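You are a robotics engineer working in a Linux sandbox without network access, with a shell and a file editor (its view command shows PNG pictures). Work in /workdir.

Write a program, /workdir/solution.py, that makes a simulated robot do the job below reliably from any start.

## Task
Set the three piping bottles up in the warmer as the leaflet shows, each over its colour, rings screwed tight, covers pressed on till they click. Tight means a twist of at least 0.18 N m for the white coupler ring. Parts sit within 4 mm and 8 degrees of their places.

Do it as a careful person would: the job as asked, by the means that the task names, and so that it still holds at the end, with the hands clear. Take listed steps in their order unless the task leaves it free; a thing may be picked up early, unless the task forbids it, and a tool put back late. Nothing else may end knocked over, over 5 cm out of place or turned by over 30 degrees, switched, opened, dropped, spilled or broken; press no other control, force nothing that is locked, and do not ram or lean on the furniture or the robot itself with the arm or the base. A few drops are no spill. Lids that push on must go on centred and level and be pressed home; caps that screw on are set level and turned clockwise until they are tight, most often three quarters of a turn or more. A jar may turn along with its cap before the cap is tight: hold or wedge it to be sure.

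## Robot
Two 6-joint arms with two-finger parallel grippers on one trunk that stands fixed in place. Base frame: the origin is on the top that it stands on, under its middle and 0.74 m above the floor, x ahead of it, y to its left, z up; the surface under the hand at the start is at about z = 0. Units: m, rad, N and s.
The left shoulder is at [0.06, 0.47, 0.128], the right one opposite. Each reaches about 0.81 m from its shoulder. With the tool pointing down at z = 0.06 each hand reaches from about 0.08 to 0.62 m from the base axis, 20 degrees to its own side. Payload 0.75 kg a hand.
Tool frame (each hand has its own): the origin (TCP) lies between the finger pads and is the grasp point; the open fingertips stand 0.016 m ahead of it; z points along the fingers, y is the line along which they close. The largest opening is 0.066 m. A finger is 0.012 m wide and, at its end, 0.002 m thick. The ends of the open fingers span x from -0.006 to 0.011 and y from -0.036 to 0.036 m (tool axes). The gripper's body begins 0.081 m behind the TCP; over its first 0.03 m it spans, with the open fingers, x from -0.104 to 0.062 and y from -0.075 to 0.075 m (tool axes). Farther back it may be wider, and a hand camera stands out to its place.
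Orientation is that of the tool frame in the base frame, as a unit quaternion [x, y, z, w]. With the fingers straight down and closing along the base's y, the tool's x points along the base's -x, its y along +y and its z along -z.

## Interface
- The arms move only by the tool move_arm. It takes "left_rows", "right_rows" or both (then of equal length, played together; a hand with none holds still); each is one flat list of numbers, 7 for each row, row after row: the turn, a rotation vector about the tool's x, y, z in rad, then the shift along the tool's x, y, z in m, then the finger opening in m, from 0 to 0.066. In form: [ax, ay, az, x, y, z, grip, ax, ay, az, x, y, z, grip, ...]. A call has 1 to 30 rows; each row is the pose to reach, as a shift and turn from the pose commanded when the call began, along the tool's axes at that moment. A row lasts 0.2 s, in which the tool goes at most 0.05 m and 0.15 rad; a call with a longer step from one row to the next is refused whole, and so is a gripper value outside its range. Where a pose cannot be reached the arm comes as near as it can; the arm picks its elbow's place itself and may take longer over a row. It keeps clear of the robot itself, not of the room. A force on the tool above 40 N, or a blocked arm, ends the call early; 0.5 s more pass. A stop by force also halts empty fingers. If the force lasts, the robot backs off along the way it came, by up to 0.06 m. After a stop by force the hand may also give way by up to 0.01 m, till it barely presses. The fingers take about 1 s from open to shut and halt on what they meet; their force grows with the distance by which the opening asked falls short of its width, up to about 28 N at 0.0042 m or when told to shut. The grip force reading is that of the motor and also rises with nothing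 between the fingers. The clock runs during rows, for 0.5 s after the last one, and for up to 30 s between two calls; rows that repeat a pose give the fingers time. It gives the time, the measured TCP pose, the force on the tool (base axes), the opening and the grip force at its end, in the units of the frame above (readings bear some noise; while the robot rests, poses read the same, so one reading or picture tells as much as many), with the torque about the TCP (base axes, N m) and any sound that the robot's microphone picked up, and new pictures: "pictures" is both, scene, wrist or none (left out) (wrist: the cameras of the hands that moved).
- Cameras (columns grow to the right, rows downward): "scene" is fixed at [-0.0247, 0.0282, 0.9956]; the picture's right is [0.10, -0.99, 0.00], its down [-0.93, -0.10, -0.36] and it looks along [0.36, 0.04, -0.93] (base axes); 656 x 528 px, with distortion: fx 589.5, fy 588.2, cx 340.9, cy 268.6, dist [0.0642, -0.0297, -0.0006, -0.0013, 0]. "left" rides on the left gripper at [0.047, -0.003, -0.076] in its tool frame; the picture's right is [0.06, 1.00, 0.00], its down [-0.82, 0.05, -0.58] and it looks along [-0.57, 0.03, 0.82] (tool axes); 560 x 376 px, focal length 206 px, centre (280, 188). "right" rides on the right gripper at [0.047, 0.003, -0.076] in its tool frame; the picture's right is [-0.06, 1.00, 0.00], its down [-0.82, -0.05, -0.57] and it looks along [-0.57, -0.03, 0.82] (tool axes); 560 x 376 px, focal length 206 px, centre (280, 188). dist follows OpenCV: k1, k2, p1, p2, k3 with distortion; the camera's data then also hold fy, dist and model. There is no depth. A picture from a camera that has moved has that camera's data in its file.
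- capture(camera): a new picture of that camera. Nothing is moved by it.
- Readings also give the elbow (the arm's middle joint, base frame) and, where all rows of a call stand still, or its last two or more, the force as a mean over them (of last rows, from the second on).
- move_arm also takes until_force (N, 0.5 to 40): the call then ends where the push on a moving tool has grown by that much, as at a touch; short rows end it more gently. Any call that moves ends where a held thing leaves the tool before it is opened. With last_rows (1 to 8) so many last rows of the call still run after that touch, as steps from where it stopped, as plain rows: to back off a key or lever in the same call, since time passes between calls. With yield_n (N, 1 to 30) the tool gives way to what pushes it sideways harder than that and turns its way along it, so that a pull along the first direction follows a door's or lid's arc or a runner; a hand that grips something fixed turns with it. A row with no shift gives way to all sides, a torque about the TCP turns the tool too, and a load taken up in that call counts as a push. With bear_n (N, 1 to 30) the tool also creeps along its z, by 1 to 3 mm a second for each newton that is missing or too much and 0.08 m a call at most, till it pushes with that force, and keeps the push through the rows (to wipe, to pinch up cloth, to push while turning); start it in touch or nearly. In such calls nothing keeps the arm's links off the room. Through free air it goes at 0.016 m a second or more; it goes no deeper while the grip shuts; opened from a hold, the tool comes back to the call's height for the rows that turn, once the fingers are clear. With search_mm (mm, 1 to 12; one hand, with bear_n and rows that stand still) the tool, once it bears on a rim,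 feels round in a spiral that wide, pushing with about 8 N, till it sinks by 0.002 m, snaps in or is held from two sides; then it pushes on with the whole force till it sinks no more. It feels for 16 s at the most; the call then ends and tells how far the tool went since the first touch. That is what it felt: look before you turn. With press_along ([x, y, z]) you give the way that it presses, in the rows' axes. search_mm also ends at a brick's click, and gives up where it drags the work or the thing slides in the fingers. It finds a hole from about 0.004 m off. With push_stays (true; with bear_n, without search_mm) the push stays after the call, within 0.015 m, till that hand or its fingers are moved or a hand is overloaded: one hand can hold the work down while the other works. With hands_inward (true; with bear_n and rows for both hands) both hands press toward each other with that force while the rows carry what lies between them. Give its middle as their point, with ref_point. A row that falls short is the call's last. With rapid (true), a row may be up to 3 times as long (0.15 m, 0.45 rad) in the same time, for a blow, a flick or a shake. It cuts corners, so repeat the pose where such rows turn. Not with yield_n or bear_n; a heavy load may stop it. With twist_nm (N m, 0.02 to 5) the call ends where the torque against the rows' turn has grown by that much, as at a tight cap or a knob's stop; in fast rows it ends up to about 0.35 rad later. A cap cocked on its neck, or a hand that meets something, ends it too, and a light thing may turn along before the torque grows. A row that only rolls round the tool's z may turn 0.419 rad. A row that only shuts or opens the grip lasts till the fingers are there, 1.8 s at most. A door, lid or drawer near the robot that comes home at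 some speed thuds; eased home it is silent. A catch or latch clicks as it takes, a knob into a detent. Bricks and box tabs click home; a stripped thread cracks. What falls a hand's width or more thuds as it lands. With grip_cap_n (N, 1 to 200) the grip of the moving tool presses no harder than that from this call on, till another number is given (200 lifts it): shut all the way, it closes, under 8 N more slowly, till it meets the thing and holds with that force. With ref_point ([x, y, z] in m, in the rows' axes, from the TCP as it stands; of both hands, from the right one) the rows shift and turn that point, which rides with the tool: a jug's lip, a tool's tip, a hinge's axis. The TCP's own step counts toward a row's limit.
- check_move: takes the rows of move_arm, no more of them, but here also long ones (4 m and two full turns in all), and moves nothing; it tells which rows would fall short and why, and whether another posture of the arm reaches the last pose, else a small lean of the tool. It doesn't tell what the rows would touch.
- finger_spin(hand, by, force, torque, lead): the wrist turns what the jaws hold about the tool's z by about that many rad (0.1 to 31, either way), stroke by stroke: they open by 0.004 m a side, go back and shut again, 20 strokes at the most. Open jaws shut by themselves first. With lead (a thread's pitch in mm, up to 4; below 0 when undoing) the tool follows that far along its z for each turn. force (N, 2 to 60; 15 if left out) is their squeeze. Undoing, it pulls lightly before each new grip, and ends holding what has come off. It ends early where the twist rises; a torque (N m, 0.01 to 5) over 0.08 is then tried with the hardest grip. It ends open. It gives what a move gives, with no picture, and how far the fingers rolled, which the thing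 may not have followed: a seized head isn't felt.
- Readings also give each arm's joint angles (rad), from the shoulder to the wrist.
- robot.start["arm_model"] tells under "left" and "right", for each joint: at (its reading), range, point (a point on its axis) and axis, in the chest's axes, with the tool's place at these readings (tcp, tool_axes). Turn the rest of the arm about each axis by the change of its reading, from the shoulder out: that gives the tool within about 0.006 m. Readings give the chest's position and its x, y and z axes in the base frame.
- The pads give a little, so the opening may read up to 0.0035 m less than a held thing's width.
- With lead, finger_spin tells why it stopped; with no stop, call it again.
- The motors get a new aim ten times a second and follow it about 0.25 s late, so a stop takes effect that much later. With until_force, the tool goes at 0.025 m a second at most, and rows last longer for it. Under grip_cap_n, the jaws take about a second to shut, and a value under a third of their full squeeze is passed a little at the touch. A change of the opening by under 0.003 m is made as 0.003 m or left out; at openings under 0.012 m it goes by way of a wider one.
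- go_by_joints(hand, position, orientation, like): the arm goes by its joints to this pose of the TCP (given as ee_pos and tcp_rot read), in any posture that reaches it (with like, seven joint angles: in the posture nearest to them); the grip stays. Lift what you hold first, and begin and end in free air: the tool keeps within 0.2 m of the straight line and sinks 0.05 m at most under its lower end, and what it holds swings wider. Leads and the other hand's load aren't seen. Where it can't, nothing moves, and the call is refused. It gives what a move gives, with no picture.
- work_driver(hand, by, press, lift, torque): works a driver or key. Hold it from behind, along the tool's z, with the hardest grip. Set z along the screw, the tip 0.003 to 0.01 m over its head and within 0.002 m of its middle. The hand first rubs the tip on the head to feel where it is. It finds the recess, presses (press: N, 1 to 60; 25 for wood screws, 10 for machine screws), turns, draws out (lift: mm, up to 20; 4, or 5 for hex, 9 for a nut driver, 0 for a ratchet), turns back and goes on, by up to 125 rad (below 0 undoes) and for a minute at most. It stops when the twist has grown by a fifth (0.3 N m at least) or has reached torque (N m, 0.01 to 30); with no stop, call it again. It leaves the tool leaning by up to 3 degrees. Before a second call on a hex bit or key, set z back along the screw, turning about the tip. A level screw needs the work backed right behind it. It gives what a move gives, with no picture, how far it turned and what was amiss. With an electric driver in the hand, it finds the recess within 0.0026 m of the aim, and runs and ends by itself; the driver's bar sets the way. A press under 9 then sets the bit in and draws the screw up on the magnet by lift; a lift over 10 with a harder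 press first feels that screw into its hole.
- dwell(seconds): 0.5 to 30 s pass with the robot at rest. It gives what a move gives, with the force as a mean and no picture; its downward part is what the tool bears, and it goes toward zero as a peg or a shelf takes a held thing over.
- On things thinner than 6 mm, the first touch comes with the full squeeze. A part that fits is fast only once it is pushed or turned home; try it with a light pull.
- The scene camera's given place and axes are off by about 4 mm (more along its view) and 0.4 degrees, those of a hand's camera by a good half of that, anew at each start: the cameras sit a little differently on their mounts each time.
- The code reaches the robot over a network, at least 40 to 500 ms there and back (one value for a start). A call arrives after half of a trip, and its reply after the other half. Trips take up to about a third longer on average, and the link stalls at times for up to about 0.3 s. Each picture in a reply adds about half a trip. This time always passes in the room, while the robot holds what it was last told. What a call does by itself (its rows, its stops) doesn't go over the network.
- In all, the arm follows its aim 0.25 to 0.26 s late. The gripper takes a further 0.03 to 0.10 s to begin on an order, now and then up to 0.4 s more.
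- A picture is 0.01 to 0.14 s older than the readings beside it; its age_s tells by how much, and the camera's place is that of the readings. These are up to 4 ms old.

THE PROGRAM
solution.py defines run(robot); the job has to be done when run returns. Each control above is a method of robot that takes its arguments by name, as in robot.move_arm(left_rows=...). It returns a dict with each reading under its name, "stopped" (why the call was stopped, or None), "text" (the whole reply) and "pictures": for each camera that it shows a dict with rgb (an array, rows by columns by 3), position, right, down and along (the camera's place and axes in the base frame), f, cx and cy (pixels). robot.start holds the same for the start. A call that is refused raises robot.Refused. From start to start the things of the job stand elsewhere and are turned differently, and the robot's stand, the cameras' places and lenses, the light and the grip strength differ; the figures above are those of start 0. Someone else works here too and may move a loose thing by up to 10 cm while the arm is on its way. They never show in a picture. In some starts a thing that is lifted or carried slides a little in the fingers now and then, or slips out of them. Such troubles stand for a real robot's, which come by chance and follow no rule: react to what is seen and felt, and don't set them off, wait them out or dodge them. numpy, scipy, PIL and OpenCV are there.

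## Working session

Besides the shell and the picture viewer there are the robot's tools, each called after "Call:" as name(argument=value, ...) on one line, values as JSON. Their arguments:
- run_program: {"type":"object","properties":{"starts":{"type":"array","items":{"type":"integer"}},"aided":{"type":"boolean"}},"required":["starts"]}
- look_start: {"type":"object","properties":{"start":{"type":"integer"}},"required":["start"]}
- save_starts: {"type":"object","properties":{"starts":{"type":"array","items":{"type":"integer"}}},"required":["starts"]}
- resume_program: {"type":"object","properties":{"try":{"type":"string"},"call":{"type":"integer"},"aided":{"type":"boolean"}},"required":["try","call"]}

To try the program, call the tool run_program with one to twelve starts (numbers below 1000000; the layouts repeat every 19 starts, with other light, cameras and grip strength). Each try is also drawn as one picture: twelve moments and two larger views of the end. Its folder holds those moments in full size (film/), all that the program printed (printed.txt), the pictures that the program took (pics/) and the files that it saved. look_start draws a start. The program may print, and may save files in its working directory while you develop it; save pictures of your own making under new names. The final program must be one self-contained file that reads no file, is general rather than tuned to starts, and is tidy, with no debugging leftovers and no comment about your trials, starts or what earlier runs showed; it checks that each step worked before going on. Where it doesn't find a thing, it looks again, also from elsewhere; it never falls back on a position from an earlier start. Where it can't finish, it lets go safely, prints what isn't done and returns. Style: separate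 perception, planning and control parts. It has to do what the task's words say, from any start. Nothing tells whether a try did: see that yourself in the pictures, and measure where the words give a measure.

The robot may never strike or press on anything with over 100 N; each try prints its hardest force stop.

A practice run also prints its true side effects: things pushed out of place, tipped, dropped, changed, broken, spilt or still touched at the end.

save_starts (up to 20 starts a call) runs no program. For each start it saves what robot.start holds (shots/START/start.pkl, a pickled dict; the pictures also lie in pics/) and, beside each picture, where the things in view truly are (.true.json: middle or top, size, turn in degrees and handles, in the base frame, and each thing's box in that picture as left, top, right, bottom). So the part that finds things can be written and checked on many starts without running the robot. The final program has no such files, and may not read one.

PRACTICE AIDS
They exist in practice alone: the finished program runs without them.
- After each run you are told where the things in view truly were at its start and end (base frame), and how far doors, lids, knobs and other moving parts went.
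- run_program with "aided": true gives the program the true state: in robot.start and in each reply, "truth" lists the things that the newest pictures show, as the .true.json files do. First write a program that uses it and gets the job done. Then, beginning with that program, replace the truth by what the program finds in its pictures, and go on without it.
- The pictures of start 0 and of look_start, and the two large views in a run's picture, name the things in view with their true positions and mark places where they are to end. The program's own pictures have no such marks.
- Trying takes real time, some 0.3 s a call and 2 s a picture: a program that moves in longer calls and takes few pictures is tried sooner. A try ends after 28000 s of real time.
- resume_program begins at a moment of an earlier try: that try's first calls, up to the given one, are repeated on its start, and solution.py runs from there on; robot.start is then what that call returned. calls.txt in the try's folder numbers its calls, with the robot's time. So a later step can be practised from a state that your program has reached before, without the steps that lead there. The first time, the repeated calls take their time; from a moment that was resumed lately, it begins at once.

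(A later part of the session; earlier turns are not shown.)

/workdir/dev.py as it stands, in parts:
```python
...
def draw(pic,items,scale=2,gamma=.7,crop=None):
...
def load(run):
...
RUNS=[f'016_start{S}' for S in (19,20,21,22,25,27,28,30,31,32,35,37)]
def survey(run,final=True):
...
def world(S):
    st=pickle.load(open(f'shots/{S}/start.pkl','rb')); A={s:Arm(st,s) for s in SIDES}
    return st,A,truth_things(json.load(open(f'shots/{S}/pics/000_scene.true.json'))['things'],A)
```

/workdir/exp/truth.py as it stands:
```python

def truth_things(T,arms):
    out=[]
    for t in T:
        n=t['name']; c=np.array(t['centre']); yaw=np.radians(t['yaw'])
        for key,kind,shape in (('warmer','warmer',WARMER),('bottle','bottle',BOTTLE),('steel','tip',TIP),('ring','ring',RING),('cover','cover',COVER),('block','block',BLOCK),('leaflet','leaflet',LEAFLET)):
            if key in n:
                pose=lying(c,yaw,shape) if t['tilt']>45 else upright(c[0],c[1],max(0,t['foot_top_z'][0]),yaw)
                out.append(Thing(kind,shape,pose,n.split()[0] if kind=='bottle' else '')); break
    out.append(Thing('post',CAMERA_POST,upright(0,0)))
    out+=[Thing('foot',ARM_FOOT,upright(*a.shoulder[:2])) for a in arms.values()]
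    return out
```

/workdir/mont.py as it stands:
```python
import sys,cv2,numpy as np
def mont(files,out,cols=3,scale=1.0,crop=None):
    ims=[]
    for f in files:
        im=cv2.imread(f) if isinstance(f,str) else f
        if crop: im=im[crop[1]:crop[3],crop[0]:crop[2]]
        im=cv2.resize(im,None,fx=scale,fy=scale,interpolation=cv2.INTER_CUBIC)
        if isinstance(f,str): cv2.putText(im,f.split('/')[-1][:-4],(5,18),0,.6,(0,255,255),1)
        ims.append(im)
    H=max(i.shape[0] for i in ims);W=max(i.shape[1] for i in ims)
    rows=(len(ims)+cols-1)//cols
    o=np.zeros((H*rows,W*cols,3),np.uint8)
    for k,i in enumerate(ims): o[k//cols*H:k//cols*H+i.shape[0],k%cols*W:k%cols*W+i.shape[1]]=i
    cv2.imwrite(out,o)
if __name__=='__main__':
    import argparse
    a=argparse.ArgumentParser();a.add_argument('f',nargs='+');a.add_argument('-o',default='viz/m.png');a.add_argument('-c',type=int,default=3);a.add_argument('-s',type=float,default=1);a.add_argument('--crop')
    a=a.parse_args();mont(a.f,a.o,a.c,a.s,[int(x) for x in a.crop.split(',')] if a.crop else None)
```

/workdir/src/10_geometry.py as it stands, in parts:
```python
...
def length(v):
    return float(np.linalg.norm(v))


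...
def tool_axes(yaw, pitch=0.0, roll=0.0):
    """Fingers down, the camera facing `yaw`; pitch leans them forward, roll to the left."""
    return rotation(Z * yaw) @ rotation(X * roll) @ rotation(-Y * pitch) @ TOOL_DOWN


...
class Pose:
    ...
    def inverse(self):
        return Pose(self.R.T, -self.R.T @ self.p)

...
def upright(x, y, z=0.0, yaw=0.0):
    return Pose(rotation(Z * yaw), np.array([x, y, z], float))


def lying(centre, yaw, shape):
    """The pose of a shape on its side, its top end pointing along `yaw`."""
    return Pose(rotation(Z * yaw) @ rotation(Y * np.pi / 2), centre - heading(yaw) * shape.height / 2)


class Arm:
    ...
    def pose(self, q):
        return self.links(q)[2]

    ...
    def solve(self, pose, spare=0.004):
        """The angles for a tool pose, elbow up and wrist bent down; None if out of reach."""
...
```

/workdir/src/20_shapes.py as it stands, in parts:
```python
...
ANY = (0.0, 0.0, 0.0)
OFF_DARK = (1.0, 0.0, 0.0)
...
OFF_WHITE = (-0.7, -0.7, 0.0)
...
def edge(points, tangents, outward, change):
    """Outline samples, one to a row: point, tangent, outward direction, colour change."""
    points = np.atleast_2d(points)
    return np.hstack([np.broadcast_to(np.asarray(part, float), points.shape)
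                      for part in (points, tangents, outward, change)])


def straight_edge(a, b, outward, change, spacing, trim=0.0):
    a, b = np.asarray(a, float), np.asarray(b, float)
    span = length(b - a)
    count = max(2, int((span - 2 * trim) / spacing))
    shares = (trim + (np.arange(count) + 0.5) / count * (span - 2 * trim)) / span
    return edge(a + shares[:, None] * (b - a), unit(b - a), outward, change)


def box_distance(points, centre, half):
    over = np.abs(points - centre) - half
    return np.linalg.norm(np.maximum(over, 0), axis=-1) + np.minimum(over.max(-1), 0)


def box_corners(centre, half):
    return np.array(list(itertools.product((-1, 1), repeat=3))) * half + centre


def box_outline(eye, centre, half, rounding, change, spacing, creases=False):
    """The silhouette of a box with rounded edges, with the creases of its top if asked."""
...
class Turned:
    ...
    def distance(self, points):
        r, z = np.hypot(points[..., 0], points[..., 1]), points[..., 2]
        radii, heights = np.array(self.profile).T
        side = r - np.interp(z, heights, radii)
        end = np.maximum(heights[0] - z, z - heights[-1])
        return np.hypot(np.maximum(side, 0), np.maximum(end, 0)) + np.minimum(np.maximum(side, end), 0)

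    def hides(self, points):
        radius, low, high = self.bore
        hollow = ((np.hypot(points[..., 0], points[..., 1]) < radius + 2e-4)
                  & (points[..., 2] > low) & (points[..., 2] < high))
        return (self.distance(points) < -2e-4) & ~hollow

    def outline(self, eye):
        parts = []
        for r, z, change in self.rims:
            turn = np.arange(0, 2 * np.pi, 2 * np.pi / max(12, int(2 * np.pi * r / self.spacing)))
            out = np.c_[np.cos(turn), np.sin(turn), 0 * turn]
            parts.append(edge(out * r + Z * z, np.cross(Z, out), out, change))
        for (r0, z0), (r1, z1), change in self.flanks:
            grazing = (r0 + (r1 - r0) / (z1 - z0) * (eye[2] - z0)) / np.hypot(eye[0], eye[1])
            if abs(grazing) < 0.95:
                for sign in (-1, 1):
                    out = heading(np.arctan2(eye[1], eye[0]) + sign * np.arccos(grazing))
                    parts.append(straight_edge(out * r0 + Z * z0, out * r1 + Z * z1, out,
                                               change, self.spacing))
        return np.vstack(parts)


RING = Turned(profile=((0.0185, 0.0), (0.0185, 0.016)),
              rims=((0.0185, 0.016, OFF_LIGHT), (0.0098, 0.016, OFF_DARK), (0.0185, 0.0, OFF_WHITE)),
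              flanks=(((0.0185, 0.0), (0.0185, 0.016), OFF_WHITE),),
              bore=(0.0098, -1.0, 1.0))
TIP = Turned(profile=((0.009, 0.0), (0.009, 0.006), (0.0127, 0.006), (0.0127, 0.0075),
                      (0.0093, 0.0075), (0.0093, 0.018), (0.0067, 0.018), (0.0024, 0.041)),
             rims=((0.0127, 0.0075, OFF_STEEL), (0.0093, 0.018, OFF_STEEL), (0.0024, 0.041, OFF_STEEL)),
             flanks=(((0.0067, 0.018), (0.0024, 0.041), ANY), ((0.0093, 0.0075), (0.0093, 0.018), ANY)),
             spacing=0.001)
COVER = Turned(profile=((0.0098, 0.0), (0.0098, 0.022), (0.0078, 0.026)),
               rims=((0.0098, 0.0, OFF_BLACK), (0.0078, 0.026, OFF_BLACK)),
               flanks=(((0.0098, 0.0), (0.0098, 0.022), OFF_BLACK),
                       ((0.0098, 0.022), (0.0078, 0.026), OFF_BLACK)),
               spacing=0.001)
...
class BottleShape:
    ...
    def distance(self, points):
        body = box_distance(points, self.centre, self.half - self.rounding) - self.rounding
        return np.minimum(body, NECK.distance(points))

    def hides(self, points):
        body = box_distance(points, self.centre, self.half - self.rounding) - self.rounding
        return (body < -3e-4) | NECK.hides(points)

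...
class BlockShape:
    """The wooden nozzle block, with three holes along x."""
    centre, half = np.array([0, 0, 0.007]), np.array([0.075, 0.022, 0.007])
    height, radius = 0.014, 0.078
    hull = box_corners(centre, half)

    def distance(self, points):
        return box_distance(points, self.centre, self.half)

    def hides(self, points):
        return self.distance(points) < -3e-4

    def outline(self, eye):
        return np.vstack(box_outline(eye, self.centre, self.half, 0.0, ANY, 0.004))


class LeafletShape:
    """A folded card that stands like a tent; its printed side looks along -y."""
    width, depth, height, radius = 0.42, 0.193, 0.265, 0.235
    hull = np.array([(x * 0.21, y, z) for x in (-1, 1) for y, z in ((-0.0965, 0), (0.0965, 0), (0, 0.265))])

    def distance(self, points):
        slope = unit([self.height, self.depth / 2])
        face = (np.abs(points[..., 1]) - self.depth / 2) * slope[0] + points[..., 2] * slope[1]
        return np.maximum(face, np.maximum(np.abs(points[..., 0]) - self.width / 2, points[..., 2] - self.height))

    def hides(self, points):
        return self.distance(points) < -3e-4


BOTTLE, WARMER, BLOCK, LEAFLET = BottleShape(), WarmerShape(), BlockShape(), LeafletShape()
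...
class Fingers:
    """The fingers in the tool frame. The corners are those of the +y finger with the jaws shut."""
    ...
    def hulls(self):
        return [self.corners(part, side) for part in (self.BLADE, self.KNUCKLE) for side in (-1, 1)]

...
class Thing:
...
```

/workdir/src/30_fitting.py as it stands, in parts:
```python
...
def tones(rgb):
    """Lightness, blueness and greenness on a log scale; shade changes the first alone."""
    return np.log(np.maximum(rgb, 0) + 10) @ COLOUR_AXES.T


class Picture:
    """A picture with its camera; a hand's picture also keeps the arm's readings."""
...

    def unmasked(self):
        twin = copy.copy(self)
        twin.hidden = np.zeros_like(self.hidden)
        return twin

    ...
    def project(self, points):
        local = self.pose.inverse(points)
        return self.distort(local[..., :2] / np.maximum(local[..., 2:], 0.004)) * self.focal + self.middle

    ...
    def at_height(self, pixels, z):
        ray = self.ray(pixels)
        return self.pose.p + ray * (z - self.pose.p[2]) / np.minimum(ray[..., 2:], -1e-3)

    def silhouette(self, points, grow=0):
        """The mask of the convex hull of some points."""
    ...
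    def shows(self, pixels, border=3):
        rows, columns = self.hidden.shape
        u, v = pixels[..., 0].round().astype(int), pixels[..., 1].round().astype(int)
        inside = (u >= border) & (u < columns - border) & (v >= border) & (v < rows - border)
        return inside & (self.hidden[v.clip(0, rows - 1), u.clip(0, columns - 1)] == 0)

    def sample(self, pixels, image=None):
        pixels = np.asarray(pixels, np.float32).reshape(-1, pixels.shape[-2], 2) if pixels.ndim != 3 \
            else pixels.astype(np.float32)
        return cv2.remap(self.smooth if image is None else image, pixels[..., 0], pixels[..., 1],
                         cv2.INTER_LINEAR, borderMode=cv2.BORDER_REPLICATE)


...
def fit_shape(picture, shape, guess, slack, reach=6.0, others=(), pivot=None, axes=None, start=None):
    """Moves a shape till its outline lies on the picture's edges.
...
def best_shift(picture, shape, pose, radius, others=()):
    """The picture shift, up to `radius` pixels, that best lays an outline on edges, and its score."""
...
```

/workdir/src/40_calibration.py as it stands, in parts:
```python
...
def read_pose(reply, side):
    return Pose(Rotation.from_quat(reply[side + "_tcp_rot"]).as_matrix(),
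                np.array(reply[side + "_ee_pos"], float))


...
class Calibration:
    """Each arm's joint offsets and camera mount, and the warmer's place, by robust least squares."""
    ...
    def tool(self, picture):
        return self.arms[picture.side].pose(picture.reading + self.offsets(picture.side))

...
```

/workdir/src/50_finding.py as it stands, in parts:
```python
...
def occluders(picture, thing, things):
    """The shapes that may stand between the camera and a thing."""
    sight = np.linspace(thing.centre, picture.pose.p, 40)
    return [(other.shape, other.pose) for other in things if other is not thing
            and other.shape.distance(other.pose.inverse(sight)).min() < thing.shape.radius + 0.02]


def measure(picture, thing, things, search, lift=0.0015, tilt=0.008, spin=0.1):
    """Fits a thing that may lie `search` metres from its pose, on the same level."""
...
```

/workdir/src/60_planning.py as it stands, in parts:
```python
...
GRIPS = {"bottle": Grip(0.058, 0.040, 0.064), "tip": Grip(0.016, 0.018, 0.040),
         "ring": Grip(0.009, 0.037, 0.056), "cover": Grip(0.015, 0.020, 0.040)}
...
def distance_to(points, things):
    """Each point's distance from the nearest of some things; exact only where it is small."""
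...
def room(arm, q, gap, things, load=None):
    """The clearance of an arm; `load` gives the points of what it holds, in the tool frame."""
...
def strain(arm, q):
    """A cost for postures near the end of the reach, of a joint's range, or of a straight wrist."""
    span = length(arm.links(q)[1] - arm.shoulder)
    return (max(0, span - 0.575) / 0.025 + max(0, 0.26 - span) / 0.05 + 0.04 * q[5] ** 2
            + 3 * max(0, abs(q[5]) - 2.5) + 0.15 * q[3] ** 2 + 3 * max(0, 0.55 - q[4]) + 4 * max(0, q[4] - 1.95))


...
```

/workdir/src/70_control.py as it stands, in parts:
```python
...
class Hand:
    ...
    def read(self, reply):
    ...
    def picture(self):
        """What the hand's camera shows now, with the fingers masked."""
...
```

View /workdir/viz/m.png

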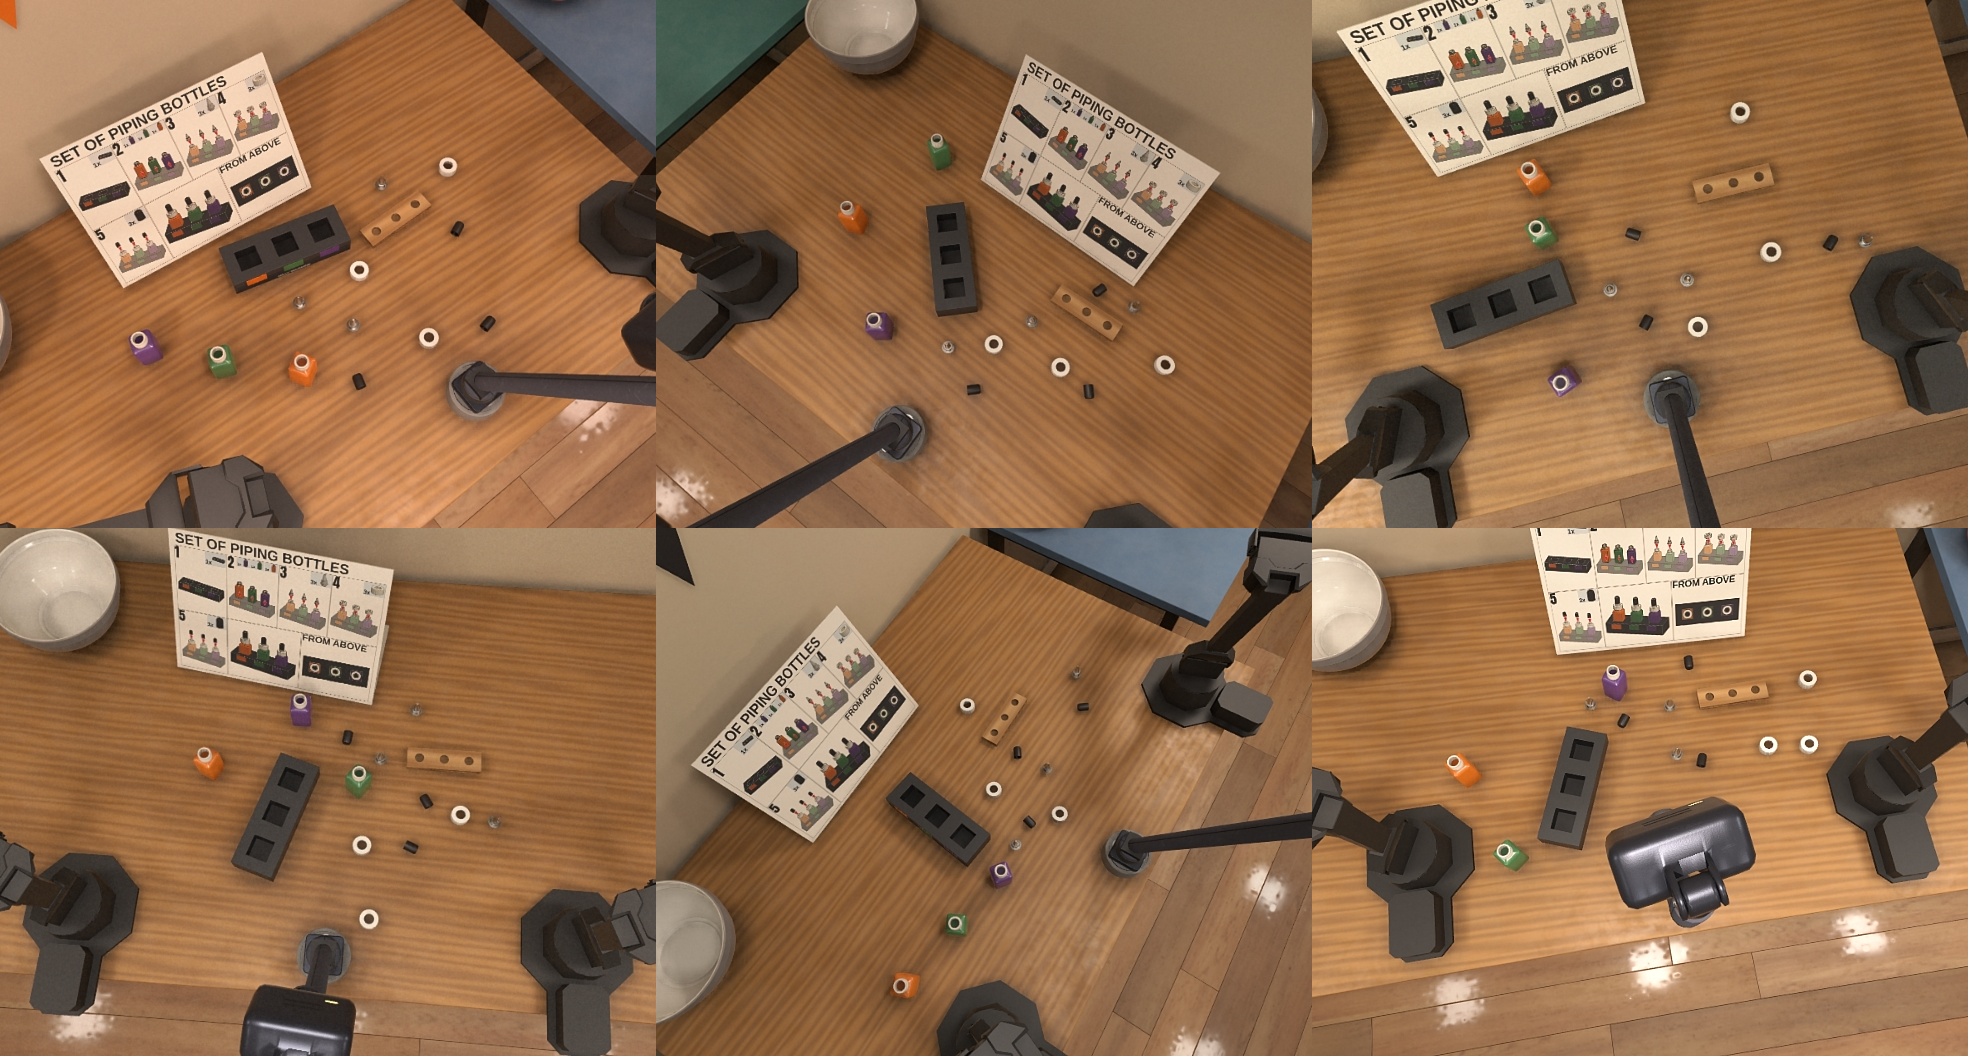

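View /workdir/viz/m2.png

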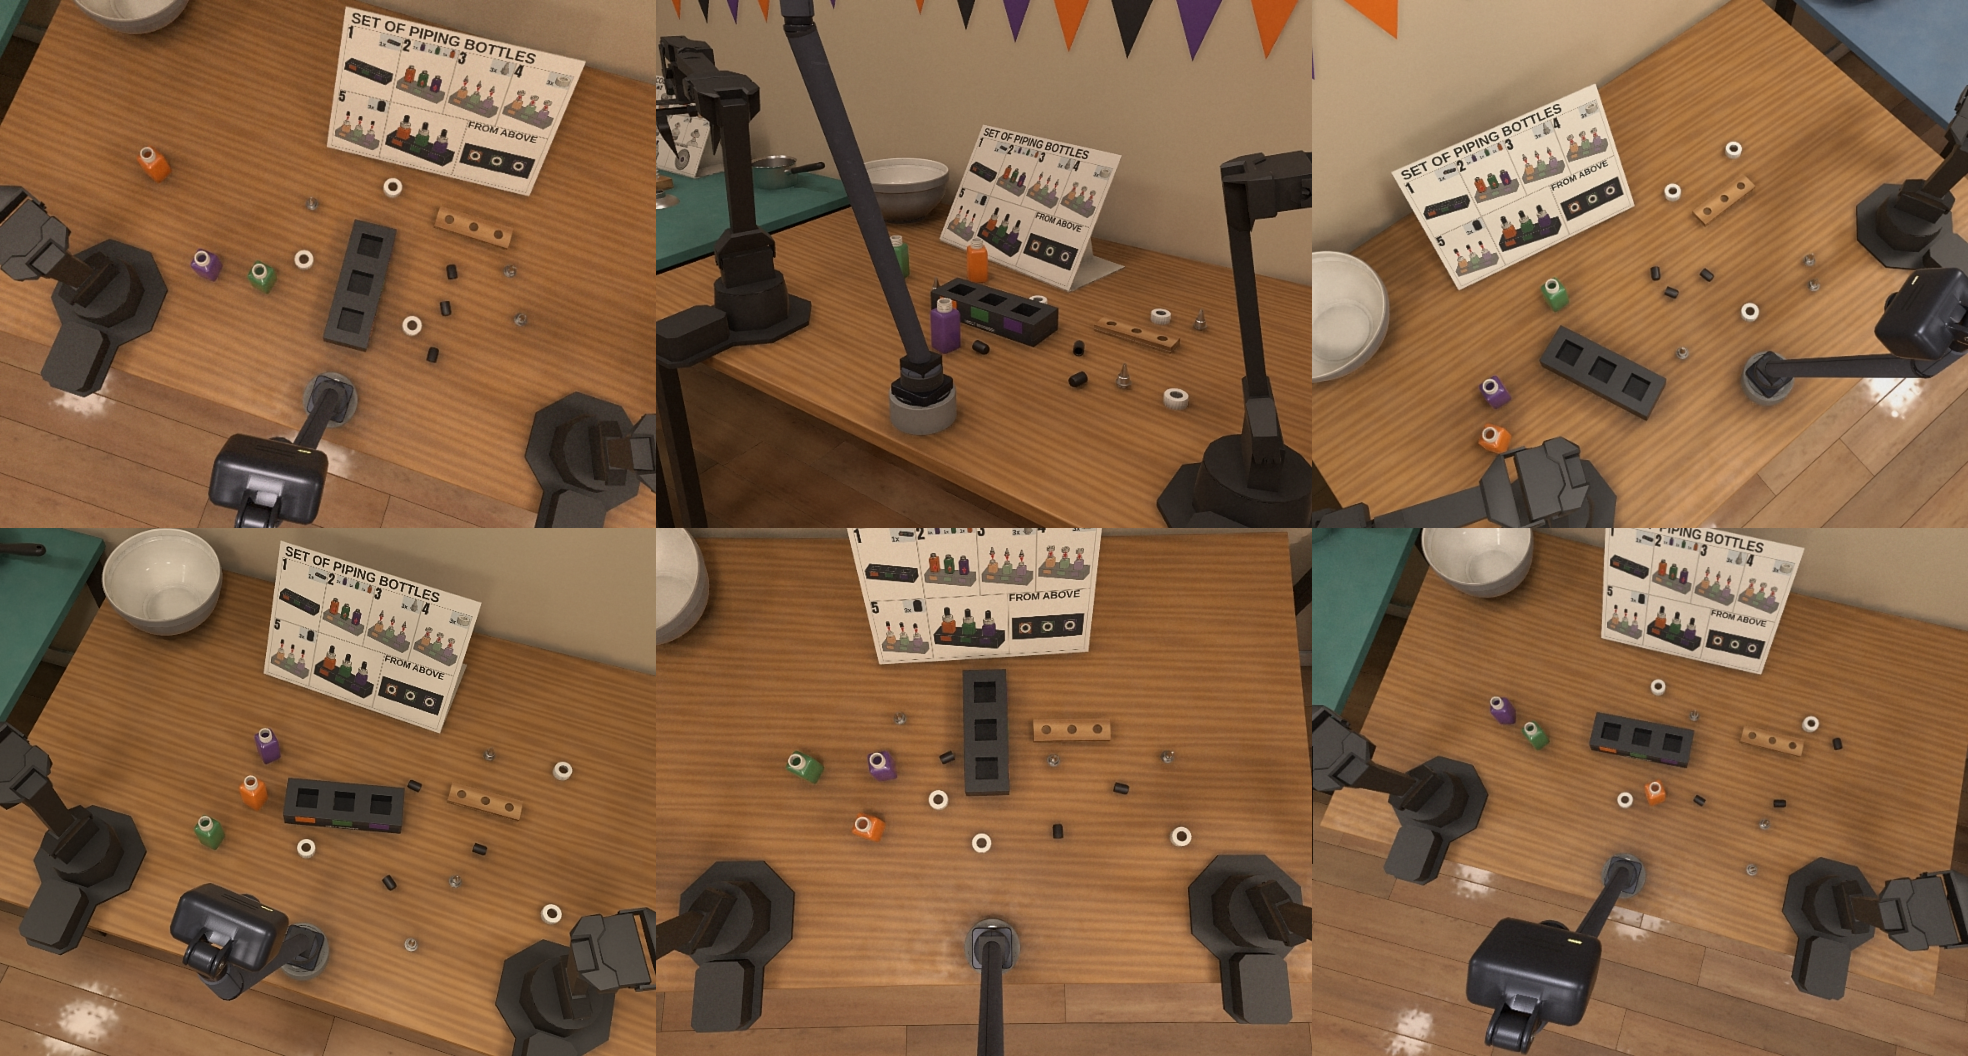

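```bash
cd /workdir; python3 - <<'E'
import re
s=open('src/20_shapes.py').read()
s=s.replace('''    centre, half = np.array([0, 0, 0.007]), np.array([0.075, 0.022, 0.007])
    height, radius = 0.014, 0.078
    hull = box_corners(centre, half)
''','''    centre, half = np.array([0, 0, 0.007]), np.array([0.075, 0.022, 0.007])
    height, radius, pitch = 0.014, 0.078, 0.05
    hull = box_corners(centre, half)
''')
s=s.replace('''        return np.vstack(box_outline(eye, self.centre, self.half, 0.0, ANY, 0.004))
''','''        holes = [circle(X * k * self.pitch + Z * self.height, 0.009, OFF_DARK, 0.002) for k in (-1, 0, 1)]
        return np.vstack(box_outline(eye, self.centre, self.half, 0.0, ANY, 0.004) + holes)
''')
s=s.replace('''def box_distance(points''','''def circle(centre, radius, change, spacing):
    turn = np.linspace(0, 2 * np.pi, max(12, int(2 * np.pi * radius / spacing)), endpoint=False)
    out = np.c_[np.cos(turn), np.sin(turn), 0 * turn]
    return edge(centre + out * radius, np.cross(Z, out), out, change)


def box_distance(points''',1)
s=s.replace('''        parts = []
        for r, z, change in self.rims:
            turn = np.arange(0, 2 * np.pi, 2 * np.pi / max(12, int(2 * np.pi * r / self.spacing)))
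            out = np.c_[np.cos(turn), np.sin(turn), 0 * turn]
            parts.append(edge(out * r + Z * z, np.cross(Z, out), out, change))
''','''        parts = [circle(Z * z, r, change, self.spacing) for r, z, change in self.rims]
''')
s=s.replace('''    def hides(self, points):
        return self.distance(points) < -3e-4


BOTTLE,''','''    def hides(self, points):
        return self.distance(points) < -3e-4

    def outline(self, eye):
        left_foot, _, left_top, right_foot, _, right_top = self.hull
        return np.vstack([straight_edge(a, b, out, OFF_WHITE, 0.006) for a, b, out in (
            (left_foot, right_foot, -Z), (left_foot, left_top, -X), (right_foot, right_top, X))])


BOTTLE,''')
open('src/20_shapes.py','w').write(s)
E
cat > t_l.py <<'E'
from dev import *
out=[]
for run in RUNS[:3]+[RUNS[7]]+RUNS[9:11]:
    cal,scene,pics,T=survey(run); l=[t for t in T if t.kind=='leaflet'][0]; b=[t for t in T if t.kind=='block'][0]
    out.append(draw(scene,[(LEAFLET,l.pose),(BLOCK,b.pose)],scale=1,gamma=1))
mont(out,'viz/m.png',3)
E
python3 t_l.py
```

```text
(no output)
```

View /workdir/viz/m.png

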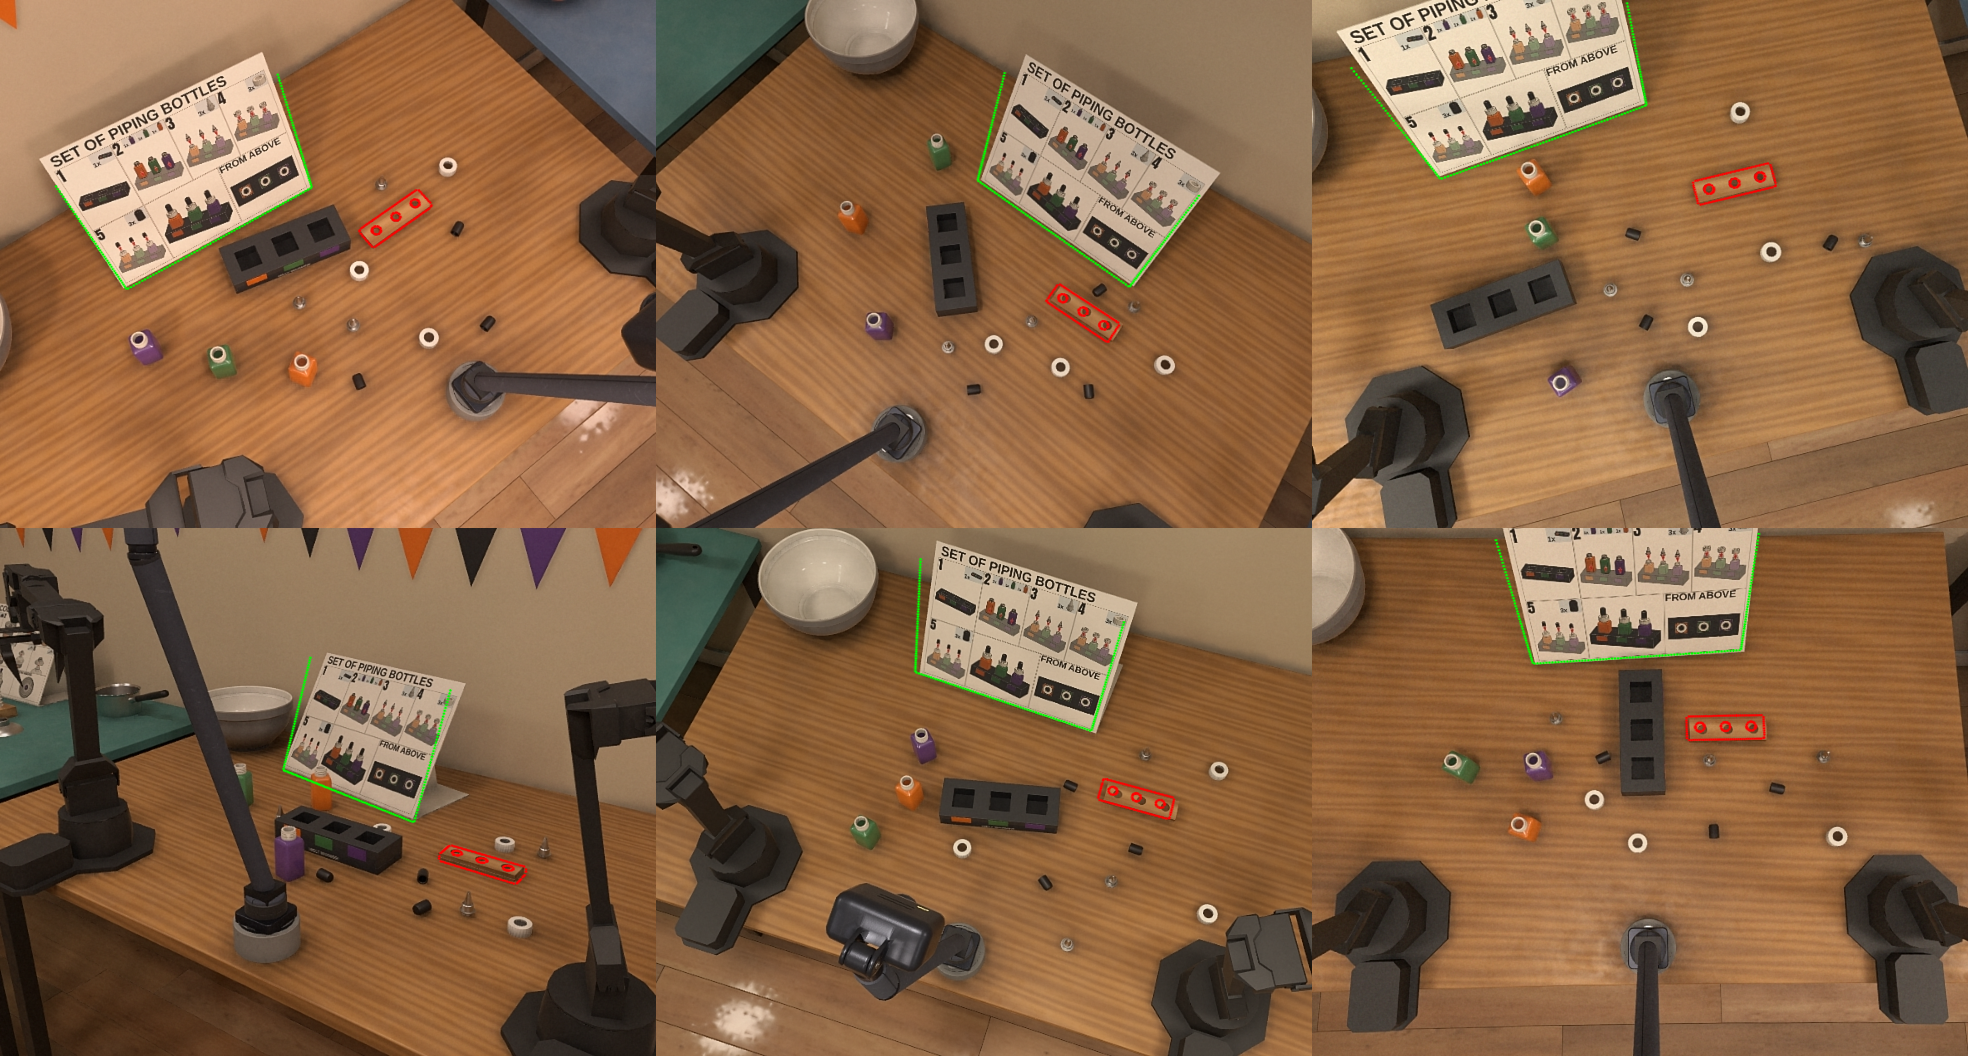

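```bash
cd /workdir; cat > t_l.py <<'E'
from dev import *
D=[survey(r) for r in RUNS]
for yt in (0,.02,.03,.035,.04,.045,.05,.06):
    LEAFLET.hull=np.array([(x * 0.21, y, z) for x in (-1, 1) for y, z in ((-0.0965, 0), (0.0965, 0), (yt, 0.265))])
    LEAFLET.hides=lambda p: np.zeros(p.shape[:-1],bool)
    sc=[]
    for cal,scene,pics,T in D:
        l=[t for t in T if t.kind=='leaflet'][0]
        f=fit_shape(scene,LEAFLET,l.pose,[.005,.005,.003,.003,.003,.01],8); sc.append(f.score)
    print(yt,np.mean(sc).round(2),np.round(sc,2))
E
python3 t_l.py
```

```text
0 0.74 [0.82 0.78 0.7  0.76 0.79 0.79 0.77 0.48 0.82 0.78 0.68 0.76]
0.02 0.83 [0.87 0.84 0.83 0.8  0.81 0.88 0.92 0.53 0.9  0.83 0.79 0.92]
0.03 0.88 [0.96 0.87 0.88 0.85 0.86 0.92 0.96 0.6  0.98 0.9  0.89 0.96]
0.035 0.92 [0.98 0.91 0.94 0.92 0.89 0.96 0.98 0.66 0.98 0.93 0.98 0.97]
0.04 0.95 [0.98 0.96 0.98 0.95 0.95 0.98 0.98 0.78 0.98 0.97 0.98 0.97]
0.045 0.97 [0.98 0.98 0.98 0.95 0.97 0.98 0.98 0.9  0.98 0.96 0.98 0.97]
0.05 0.97 [0.98 0.97 0.98 0.96 0.97 0.98 0.98 0.9  0.97 0.96 0.98 0.97]
0.06 0.96 [0.96 0.96 0.97 0.95 0.96 0.98 0.97 0.89 0.96 0.95 0.98 0.96]
```

```bash
cd /workdir; python3 - <<'E'
s=open('src/20_shapes.py').read()
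a=s.index('class LeafletShape'); b=s.index('    def hides',a)
s=s[:a]+'''class LeafletShape:
    """A card that leans back on its stand; its printed side looks along -y."""
    width, depth, height, radius, lean = 0.42, 0.193, 0.265, 0.235, 0.5
    hull = np.array([(x, y, z) for x in (-0.21, 0.21) for y, z in ((-0.0965, 0), (0.0965, 0), (0.048, 0.265))])

    def distance(self, points):
        face = points[..., 2] * np.sin(self.lean) - (points[..., 1] + self.depth / 2) * np.cos(self.lean)
        return np.maximum(face, box_distance(points, Z * self.height / 2,
                                             np.array([self.width, self.depth, self.height]) / 2))

'''+s[b:]
open('src/20_shapes.py','w').write(s)
s=open('src/30_fitting.py').read()
s=s.replace('''    def unmasked(self):''','''    def scale(self, points):
        """Pixels to the metre at some points."""
        return self.focal[0] / np.linalg.norm(points - self.pose.p, axis=-1)

    def unmasked(self):''')
open('src/30_fitting.py','w').write(s)
E
cat > src/55_search.py <<'E'


# ----------------------------------------------------------------------------
# Perception: searching the table for things
# ----------------------------------------------------------------------------
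COLOURS = ("orange", "green", "purple")
CELL = 0.003
TABLE = np.stack(np.meshgrid(np.arange(-0.09, 0.84, CELL), np.arange(-0.66, 0.66, CELL), [0.0],
                             indexing="ij"), -1)[:, :, 0]


def ramp(values, low, high):
    return np.clip((values - low) / (high - low), 0, 1)


def against_wood(picture):
    """The picture's tones less those of the wooden top around each pixel."""
    shade = tones(picture.smooth).astype(np.float32)
    small = cv2.resize(shade, None, fx=0.25, fy=0.25, interpolation=cv2.INTER_AREA)
    pixels = np.indices(small.shape[:2])[::-1].transpose(1, 2, 0) * 4 + 1.5
    ground, shown = picture.at_height(pixels, 0), picture.shows(pixels, 0)
    top = shown & (np.abs(ground[..., 0] - 0.32) < 0.3) & (np.abs(ground[..., 1]) < 0.55)
    samples = small[top if top.sum() > 50 else shown]
    wood = np.broadcast_to(np.median(samples[samples[:, 1] <= np.percentile(samples[:, 1], 50)], 0), small.shape)
    for spread, tolerance in ((20, 0.22), (6, 0.15)):
        alike = np.exp(-0.5 * (((small - wood)[..., 1:] / (tolerance, 0.06)) ** 2).sum(-1)) * shown
        wood = ((cv2.GaussianBlur(small * alike[..., None], (0, 0), spread) + 0.02 * wood)
                / (cv2.GaussianBlur(alike, (0, 0), spread)[..., None] + 0.02))
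    return shade - cv2.resize(wood.astype(np.float32), shade.shape[1::-1])


@functools.lru_cache(maxsize=24)
def materials(picture):
    """How much each pixel looks like each material, from 0 to 1."""
    light, blue, green = against_wood(picture).transpose(2, 0, 1)
    plain = ramp(np.abs(green + 0.03), 0.22, 0.12)
    grey = ramp(blue, 0.10, 0.28) * plain
    wood = ramp(np.abs(blue + 0.05), 0.3, 0.18) * plain
    return {"wood": wood, "hole": wood * ramp(light, -0.12, -0.35), "white": grey * ramp(light, 0.0, 0.3),
            "paper": grey * ramp(light, -0.25, 0.0), "black": grey * ramp(light, -0.12, -0.36),
            "steel": grey * ramp(light, -0.7, -0.35), "orange": ramp(blue, -0.35, -0.6),
            "green": ramp(green, 0.12, 0.24), "purple": ramp(green, -0.17, -0.29)}


def disc(radius):
    return lambda x, y: np.hypot(x, y) - radius


def slab(half_x, half_y, shift=0.0):
    return lambda x, y: np.maximum(np.abs(x) - half_x, np.abs(y - shift) - half_y)


@dataclass(frozen=True)
class Look:
    """How a kind of thing shows from above at some level: a patch of material and a margin without it."""
    shape: object
    material: str
    level: float
    patch: object
    margin: object
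    yaws: tuple = (0.0,)
    finest: float = 380.0

    def kernel(self, yaw):
        half = int((self.shape.radius + 0.04) / CELL)
        x, y = (np.indices((2 * half + 1,) * 2) - half) * CELL
        x, y = x * np.cos(yaw) + y * np.sin(yaw), y * np.cos(yaw) - x * np.sin(yaw)
        patch = self.patch(x, y) < 0
        margin = (self.margin(x, y) < 0) & (self.patch(x, y) > 0.004)
        return (patch / patch.sum() - margin / margin.sum()).astype(np.float32)


HALF_TURN = tuple(np.radians(np.arange(-180, 0, 7.5)))
LOOKS = {
    "leaflet": Look(LEAFLET, "paper", 0.0, slab(0.21, 0.009, -0.0875), slab(0.245, 0.018, -0.0965),
                    tuple(np.radians(np.arange(-132, -47, 3))), 200.0),
    "warmer": Look(WARMER, "black", 0.035, slab(0.12, 0.042), slab(0.145, 0.067), HALF_TURN, 200.0),
    "block": Look(BLOCK, "hole", 0.014, lambda x, y: disc(0.008)(np.minimum(np.abs(x), np.abs(np.abs(x) - 0.05)), y),
                  slab(0.075, 0.02), HALF_TURN),
    "bottle": Look(BOTTLE, "", 0.04, disc(0.02), disc(0.055), finest=250.0),
    "ring": Look(RING, "white", 0.012, disc(0.018), disc(0.034)),
    "cover": Look(COVER, "black", 0.01, disc(0.011), disc(0.028)),
    "tip": Look(TIP, "steel", 0.008, disc(0.011), disc(0.028)),
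}


def resting_poses(kind, place, yaw, fallen):
    """The ways in which a thing may rest at a place; if `fallen`, also after a fall."""
    shape, turns = LOOKS[kind].shape, np.radians(np.arange(0, 360, 20))
    x, y = place[:2]
    standing = [upright(x, y, 0, turn) for turn in (turns[::2] / 4 if kind == "bottle" else [yaw])]
    if kind not in GRIPS or (kind != "cover" and not fallen):
        return standing
    middle = np.array([x, y, BOTTLE.half[0] if kind == "bottle" else shape.radius])
    on_side = [lying(middle, turn, shape) for turn in turns]
    return on_side + standing if fallen else on_side


def spots(picture, look, material, things, count):
    """The places (x, y, yaw) where a picture best matches a look, leaving out what known things hide."""
    points = TABLE + Z * look.level
    pixels = picture.project(points)
    shown = picture.shows(pixels) & (picture.scale(points) > look.finest)
    covered = np.zeros_like(picture.hidden)
    for thing in things:
        covered |= picture.silhouette(thing.pose(thing.shape.hull))
    view = picture.sample(pixels, materials(picture)[material] * (covered == 0)).astype(np.float32)
    view = np.where(shown, view, np.float32(0.25))
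    matches = np.array([cv2.filter2D(view, -1, look.kernel(yaw)) for yaw in look.yaws])
    best, found = matches.max(0), []
    for _ in range(count):
        i, j = np.unravel_index(best.argmax(), best.shape)
        if best[i, j] < 0.2:
            break
        found.append((points[i, j], look.yaws[matches[:, i, j].argmax()], best[i, j]))
        cv2.circle(best, (int(j), int(i)), int((look.shape.radius + 0.012) / CELL), 0, -1)
    return found


def likeness(picture, thing, material):
    """The share of a thing's silhouette that is of its material, less the share around it."""
    hull = thing.pose(thing.shape.hull)
    margin = int(0.004 * picture.scale(thing.centre)) + 2
    shown, values = picture.hidden == 0, materials(picture)[material]
    inner, rim, outer = (picture.silhouette(hull, grow) > 0 for grow in (0, margin // 2 + 1, 2 * margin))
    inside, around = values[inner & shown], values[outer & ~rim & shown]
    return inside.mean() - around.mean() if min(len(inside), len(around)) > 10 else 0.0


@dataclass
class Find:
    thing: Thing
    score: float
    picture: Picture


def examine(picture, kind, colour, place, yaw, things, fallen=False):
    """Fits a thing, in the best of its resting poses, to what a picture shows at a place."""
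    look, spin = LOOKS[kind], 0.001 if kind in ("ring", "tip") and not fallen else 0.15
    options = [Thing(kind, look.shape, pose, colour) for pose in resting_poses(kind, place, yaw, fallen)]
    others, radius = occluders(picture, options[0], things), max(3.0, 0.008 * picture.scale(place))
    options.sort(key=lambda thing: -best_shift(picture, thing.shape, thing.pose, radius, others)[1])
    fit = max((measure(picture, thing, things, 0.01, spin=spin) for thing in options[:2]), key=lambda f: f.score)
    thing = Thing(kind, look.shape, fit.pose, colour)
    find = Find(thing, fit.score, picture)
    find.fill = likeness(picture, thing, colour or look.material); find.count = fit.count  #dev
    return find
E
cat > t_f.py <<'E'
from dev import *
ORDER=['leaflet','warmer','bottle','block','ring','cover','tip']
rows={}
for run in RUNS[int(sys.argv[1])::int(sys.argv[2])]:
    cal,scene,pics,T=survey(run)
    for kind in ORDER:
        known=[t for t in T if t.kind in ['post','foot']+ORDER[:ORDER.index(kind)] and t.kind not in('block','cover')]
        t0=time.time()
        for colour in COLOURS if kind=='bottle' else ['']:
            true=[t for t in T if t.kind==kind and t.colour==colour]
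            for k,P in enumerate([scene]+pics[:6]):
                for place,yaw,m in spots(P,LOOKS[kind],colour or LOOKS[kind].material,known,len(true)+2):
                    f=examine(P,kind,colour,place,yaw,known)
                    d=min(length((f.thing.centre-t.centre)[:2]) for t in true)
                    near=min(T,key=lambda t:length((f.thing.centre-t.centre)[:2]))
                    rows.setdefault(kind,[]).append((run,k,d,m,f.score,f.fill,f.count,P.scale(place),f.thing.centre,near.name))
        print(run,kind,'%.1fs'%(time.time()-t0),end=' ')
    print()
pickle.dump(rows,open(f'/tmp/rows{sys.argv[1]}.pkl','wb'))
E
(OMP_NUM_THREADS=1 python3 t_f.py 0 2 > /tmp/a.txt 2>&1 &) ; OMP_NUM_THREADS=1 python3 t_f.py 1 2 | tail -3; sleep 5; tail -2 /tmp/a.txt
cat > t_g.py <<'E'
import pickle,numpy as np
np.set_printoptions(precision=2,suppress=True,linewidth=160)
R={}
for k in (0,1):
    for kind,v in pickle.load(open(f'/tmp/rows{k}.pkl','rb')).items(): R.setdefault(kind,[]).extend(v)
for kind,v in R.items():
    good=[r for r in v if r[2]<.025]; bad=[r for r in v if r[2]>=.025]
    print(kind,len(good),len(bad))
    for nm,s in (('scene',[r for r in good if r[1]==0]),('wrist',[r for r in good if r[1]>0])):
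        if s: print('  ',nm,len(s),*[np.percentile([r[2:6] for r in s],p,axis=0)*[1e3,1,1,1] for p in (3,50,97)])
    for r in sorted(bad,key=lambda r:-r[4]*(min(r[5],.4) if kind!='block' else r[3]))[:4]: print('   bad',r[0][-2:],r[1],np.array(r[2:8]),r[8],r[9])
E
python3 t_g.py
```

```text
016_start30 leaflet 2.5s 016_start30 warmer 1.9s 016_start30 bottle 3.2s 016_start30 block 3.2s 016_start30 ring 0.8s 016_start30 cover 2.7s 016_start30 tip 1.3s 
016_start32 leaflet 3.6s 016_start32 warmer 2.0s 016_start32 bottle 3.0s 016_start32 block 2.6s 016_start32 ring 0.8s 016_start32 cover 3.8s 016_start32 tip 0.9s 
016_start37 leaflet 2.9s 016_start37 warmer 2.1s 016_start37 bottle 3.4s 016_start37 block 3.4s 016_start37 ring 1.0s 016_start37 cover 4.6s 016_start37 tip 1.6s 
016_start31 leaflet 3.1s 016_start31 warmer 2.4s 016_start31 bottle 2.8s 016_start31 block 2.5s 016_start31 ring 0.7s 016_start31 cover 2.9s 016_start31 tip 1.0s 
016_start35 leaflet 2.9s 016_start35 warmer 1.8s 016_start35 bottle 2.1s 016_start35 block 2.2s 016_start35 ring 0.8s 016_start35 cover 4.4s 016_start35 tip 1.2s 
leaflet 51 170
   scene 12 [2.51 0.81 0.88 0.59] [7.78 0.97 0.97 0.73] [16.92  0.99  0.98  0.8 ]
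   wrist 39 [0.74 0.27 0.7  0.61] [6.01 0.81 0.95 0.69] [18.11  0.96  0.97  0.78]
   bad 35 2 [  0.13   0.44   0.89   0.71  70.   303.28] [0.79 0.03 0.13] leaflet
   bad 28 2 [  0.12   0.45   0.88   0.68  79.   341.13] [ 0.72 -0.04  0.13] leaflet
   bad 37 2 [  0.13   0.45   0.86   0.66  77.   298.11] [0.8  0.03 0.13] leaflet
   bad 27 2 [  0.1    0.45   0.82   0.55  85.   374.91] [ 0.66 -0.08  0.13] leaflet
warmer 36 86
   scene 12 [1.91 0.71 0.63 0.7 ] [7.34 0.85 0.91 0.82] [14.75  0.89  0.92  0.88]
   wrist 24 [0.85 0.25 0.18 0.31] [6.91 0.46 0.87 0.68] [22.14  0.84  0.94  0.82]
   bad 21 6 [  0.14   0.23   0.52   0.57 170.   525.68] [0.25 0.11 0.02] tip
   bad 30 2 [  0.03   0.31   0.52   0.44 217.   468.83] [0.31 0.07 0.02] warmer
   bad 25 6 [  0.03   0.67   0.5    0.53 359.   436.18] [0.43 0.15 0.02] warmer
   bad 20 5 [  0.13   0.26   0.5    0.49 184.   547.2 ] [0.24 0.05 0.02] tip
bottle 118 26
   scene 35 [1.55 0.4  0.65 0.37] [6.66 0.71 0.83 0.57] [17.27  0.89  0.89  0.73]
   wrist 83 [1.04 0.23 0.34 0.09] [7.4  0.71 0.77 0.61] [21.33  0.9   0.88  0.74]
   bad 30 0 [  0.06   0.8    0.56   0.62  89.   488.89] [0.41 0.2  0.05] orange bottle
   bad 32 2 [  0.04   0.82   0.43   0.64  76.   401.55] [0.39 0.17 0.05] purple bottle
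   bad 30 3 [  0.04   0.61   0.43   0.43  68.   439.  ] [0.17 0.06 0.05] cover
   bad 20 3 [  0.04   0.89   0.41   0.57  77.   395.91] [0.14 0.13 0.05] purple bottle
block 42 197
   scene 12 [2.3  0.55 0.62 0.07] [6.6  0.69 0.69 0.11] [16.26  0.82  0.72  0.24]
   wrist 30 [1.7  0.4  0.61 0.05] [5.52 0.62 0.71 0.1 ] [9.69 0.82 0.94 0.17]
   bad 21 5 [  0.42   0.6    0.37   0.19  97.   574.34] [0.28 0.2  0.01] warmer
   bad 19 0 [  0.54   0.5    0.44   0.2   23.   476.47] [-0.09 -0.41  0.01] foot
   bad 32 0 [  0.77   0.53   0.39   0.21 142.   399.63] [0.74 0.44 0.01] leaflet
   bad 31 3 [  0.48   0.66   0.3    0.49 150.   395.39] [ 0.22 -0.67  0.01] foot
ring 118 80
   scene 36 [2.09 0.62 0.82 0.62] [6.7  0.72 0.9  0.72] [17.44  0.74  0.97  0.78]
   wrist 82 [1.12 0.37 0.74 0.57] [5.36 0.71 0.87 0.71] [10.48  0.76  0.96  0.83]
   bad 32 6 [  0.16   0.47   0.93   0.73  42.   481.23] [0.32 0.17 0.01] orange bottle
   bad 32 6 [  0.18   0.25   0.93   0.51  26.   554.25] [0.19 0.24 0.01] green bottle
   bad 20 5 [  0.53   0.3    0.88   0.8   31.   412.09] [0.6  0.35 0.01] green bottle
   bad 35 5 [  0.29   0.23   0.83   0.63  32.   526.59] [0.34 0.38 0.01] green bottle
cover 105 83
   scene 33 [2.74 0.66 0.8  0.5 ] [6.56 0.76 0.83 0.58] [16.58  0.84  0.95  0.63]
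   wrist 72 [1.43 0.31 0.72 0.43] [4.81 0.77 0.85 0.59] [10.17  0.92  0.95  0.72]
   bad 32 5 [  0.1    0.38   0.78   0.49  20.   401.49] [ 0.31 -0.14  0.01] cover
   bad 20 5 [  0.36   0.31   0.74   0.51  22.   513.27] [0.46 0.2  0.01] green bottle
   bad 20 6 [  0.35   0.24   0.73   0.45  17.   410.  ] [0.47 0.19 0.01] green bottle
   bad 32 5 [  0.03   0.38   0.76   0.35  28.   402.34] [ 0.37 -0.13  0.01] cover
tip 109 246
   scene 31 [1.54 0.71 0.51 0.61] [6.66 0.91 0.61 0.85] [14.2   0.97  0.7   0.98]
   wrist 78 [0.91 0.36 0.47 0.54] [4.53 0.87 0.63 0.78] [10.94  0.95  0.74  0.97]
   bad 21 5 [  0.16   0.2    0.8    0.41  16.   533.96] [0.36 0.13 0.02] green bottle
   bad 22 5 [  0.5    0.3    0.63   0.41  19.   390.87] [0.63 0.37 0.02] leaflet
   bad 20 6 [  0.4    0.41   0.59   0.46  18.   474.26] [0.33 0.4  0.02] orange bottle
   bad 32 5 [  0.43   0.36   0.8    0.28  28.   561.63] [0.29 0.18 0.02] orange bottle
```

```bash
cd /workdir; cat > t_cov.py <<'E'
from dev import *
st,A,T=world(0); cal=Calibration(st); fixed=truth_things([],A)
G=TABLE[::6,::6].reshape(-1,3); G=G[(G[:,0]>.02)&(G[:,0]<.6)&(G[:,1]>-.48)&(G[:,1]<.5)]
G=G[distance_to(G+Z*.01,fixed)>.02]
P0=Picture(st['pictures']['right']); tool=read_pose(st,'right')
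for h in Fingers(.066).hulls(): P0.hidden|=P0.silhouette(tool(h),8)
opts=[]
for x,y,yaw,pitch in itertools.product(np.arange(.1,.5,.04),np.arange(.1,.42,.04),np.radians([0,30,60,90]),(-.6,-.45,-.3,-.15,0)):
    pose=Pose(tool_axes(yaw,pitch),np.array([x,-y,.29])); q=A['right'].solve(pose,.02)
    if q is None or strain(A['right'],q)>.6 or room(A['right'],q,.066,fixed)<.04: continue
    P0.pose=pose@cal.given['right']; c=0
    for m in (1,-1):
        g=G*[1,m,1]; c=c+P0.shows(P0.project(g),10)*ramp(P0.scale(g),380,480)*(P0.pose.inverse(g)[:,2]>.05)
    opts.append(((x,y,np.degrees(yaw),pitch),c))
print(len(opts))
ch=[0,0,0]
val=lambda c:(1-np.exp(-1.5*c)).mean()
for it in range(9):
    k=it%3; rest=sum(opts[i][1] for j,i in enumerate(ch) if j!=k); ch[k]=int(np.argmax([val(rest+o[1]) for o in opts]))
c=sum(opts[i][1] for i in ch); print([np.round(opts[i][0],2) for i in ch],val(c),(c<.5).mean(),(c<1.5).mean()); print(G[c<.5][::4,:2].T)
E
python3 t_cov.py
```

```text
829
[array([ 0.34,  0.26, 90.  , -0.45]), array([ 0.38,  0.3 , 60.  , -0.3 ]), array([ 0.26,  0.18,  0.  , -0.45])] 0.9130742302980241 0.013656114214773432 0.2594661700806952
[[ 0.56  0.58  0.58  0.59  0.59  0.59]
 [-0.28 -0.03  0.04 -0.07  0.01  0.08]]
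```

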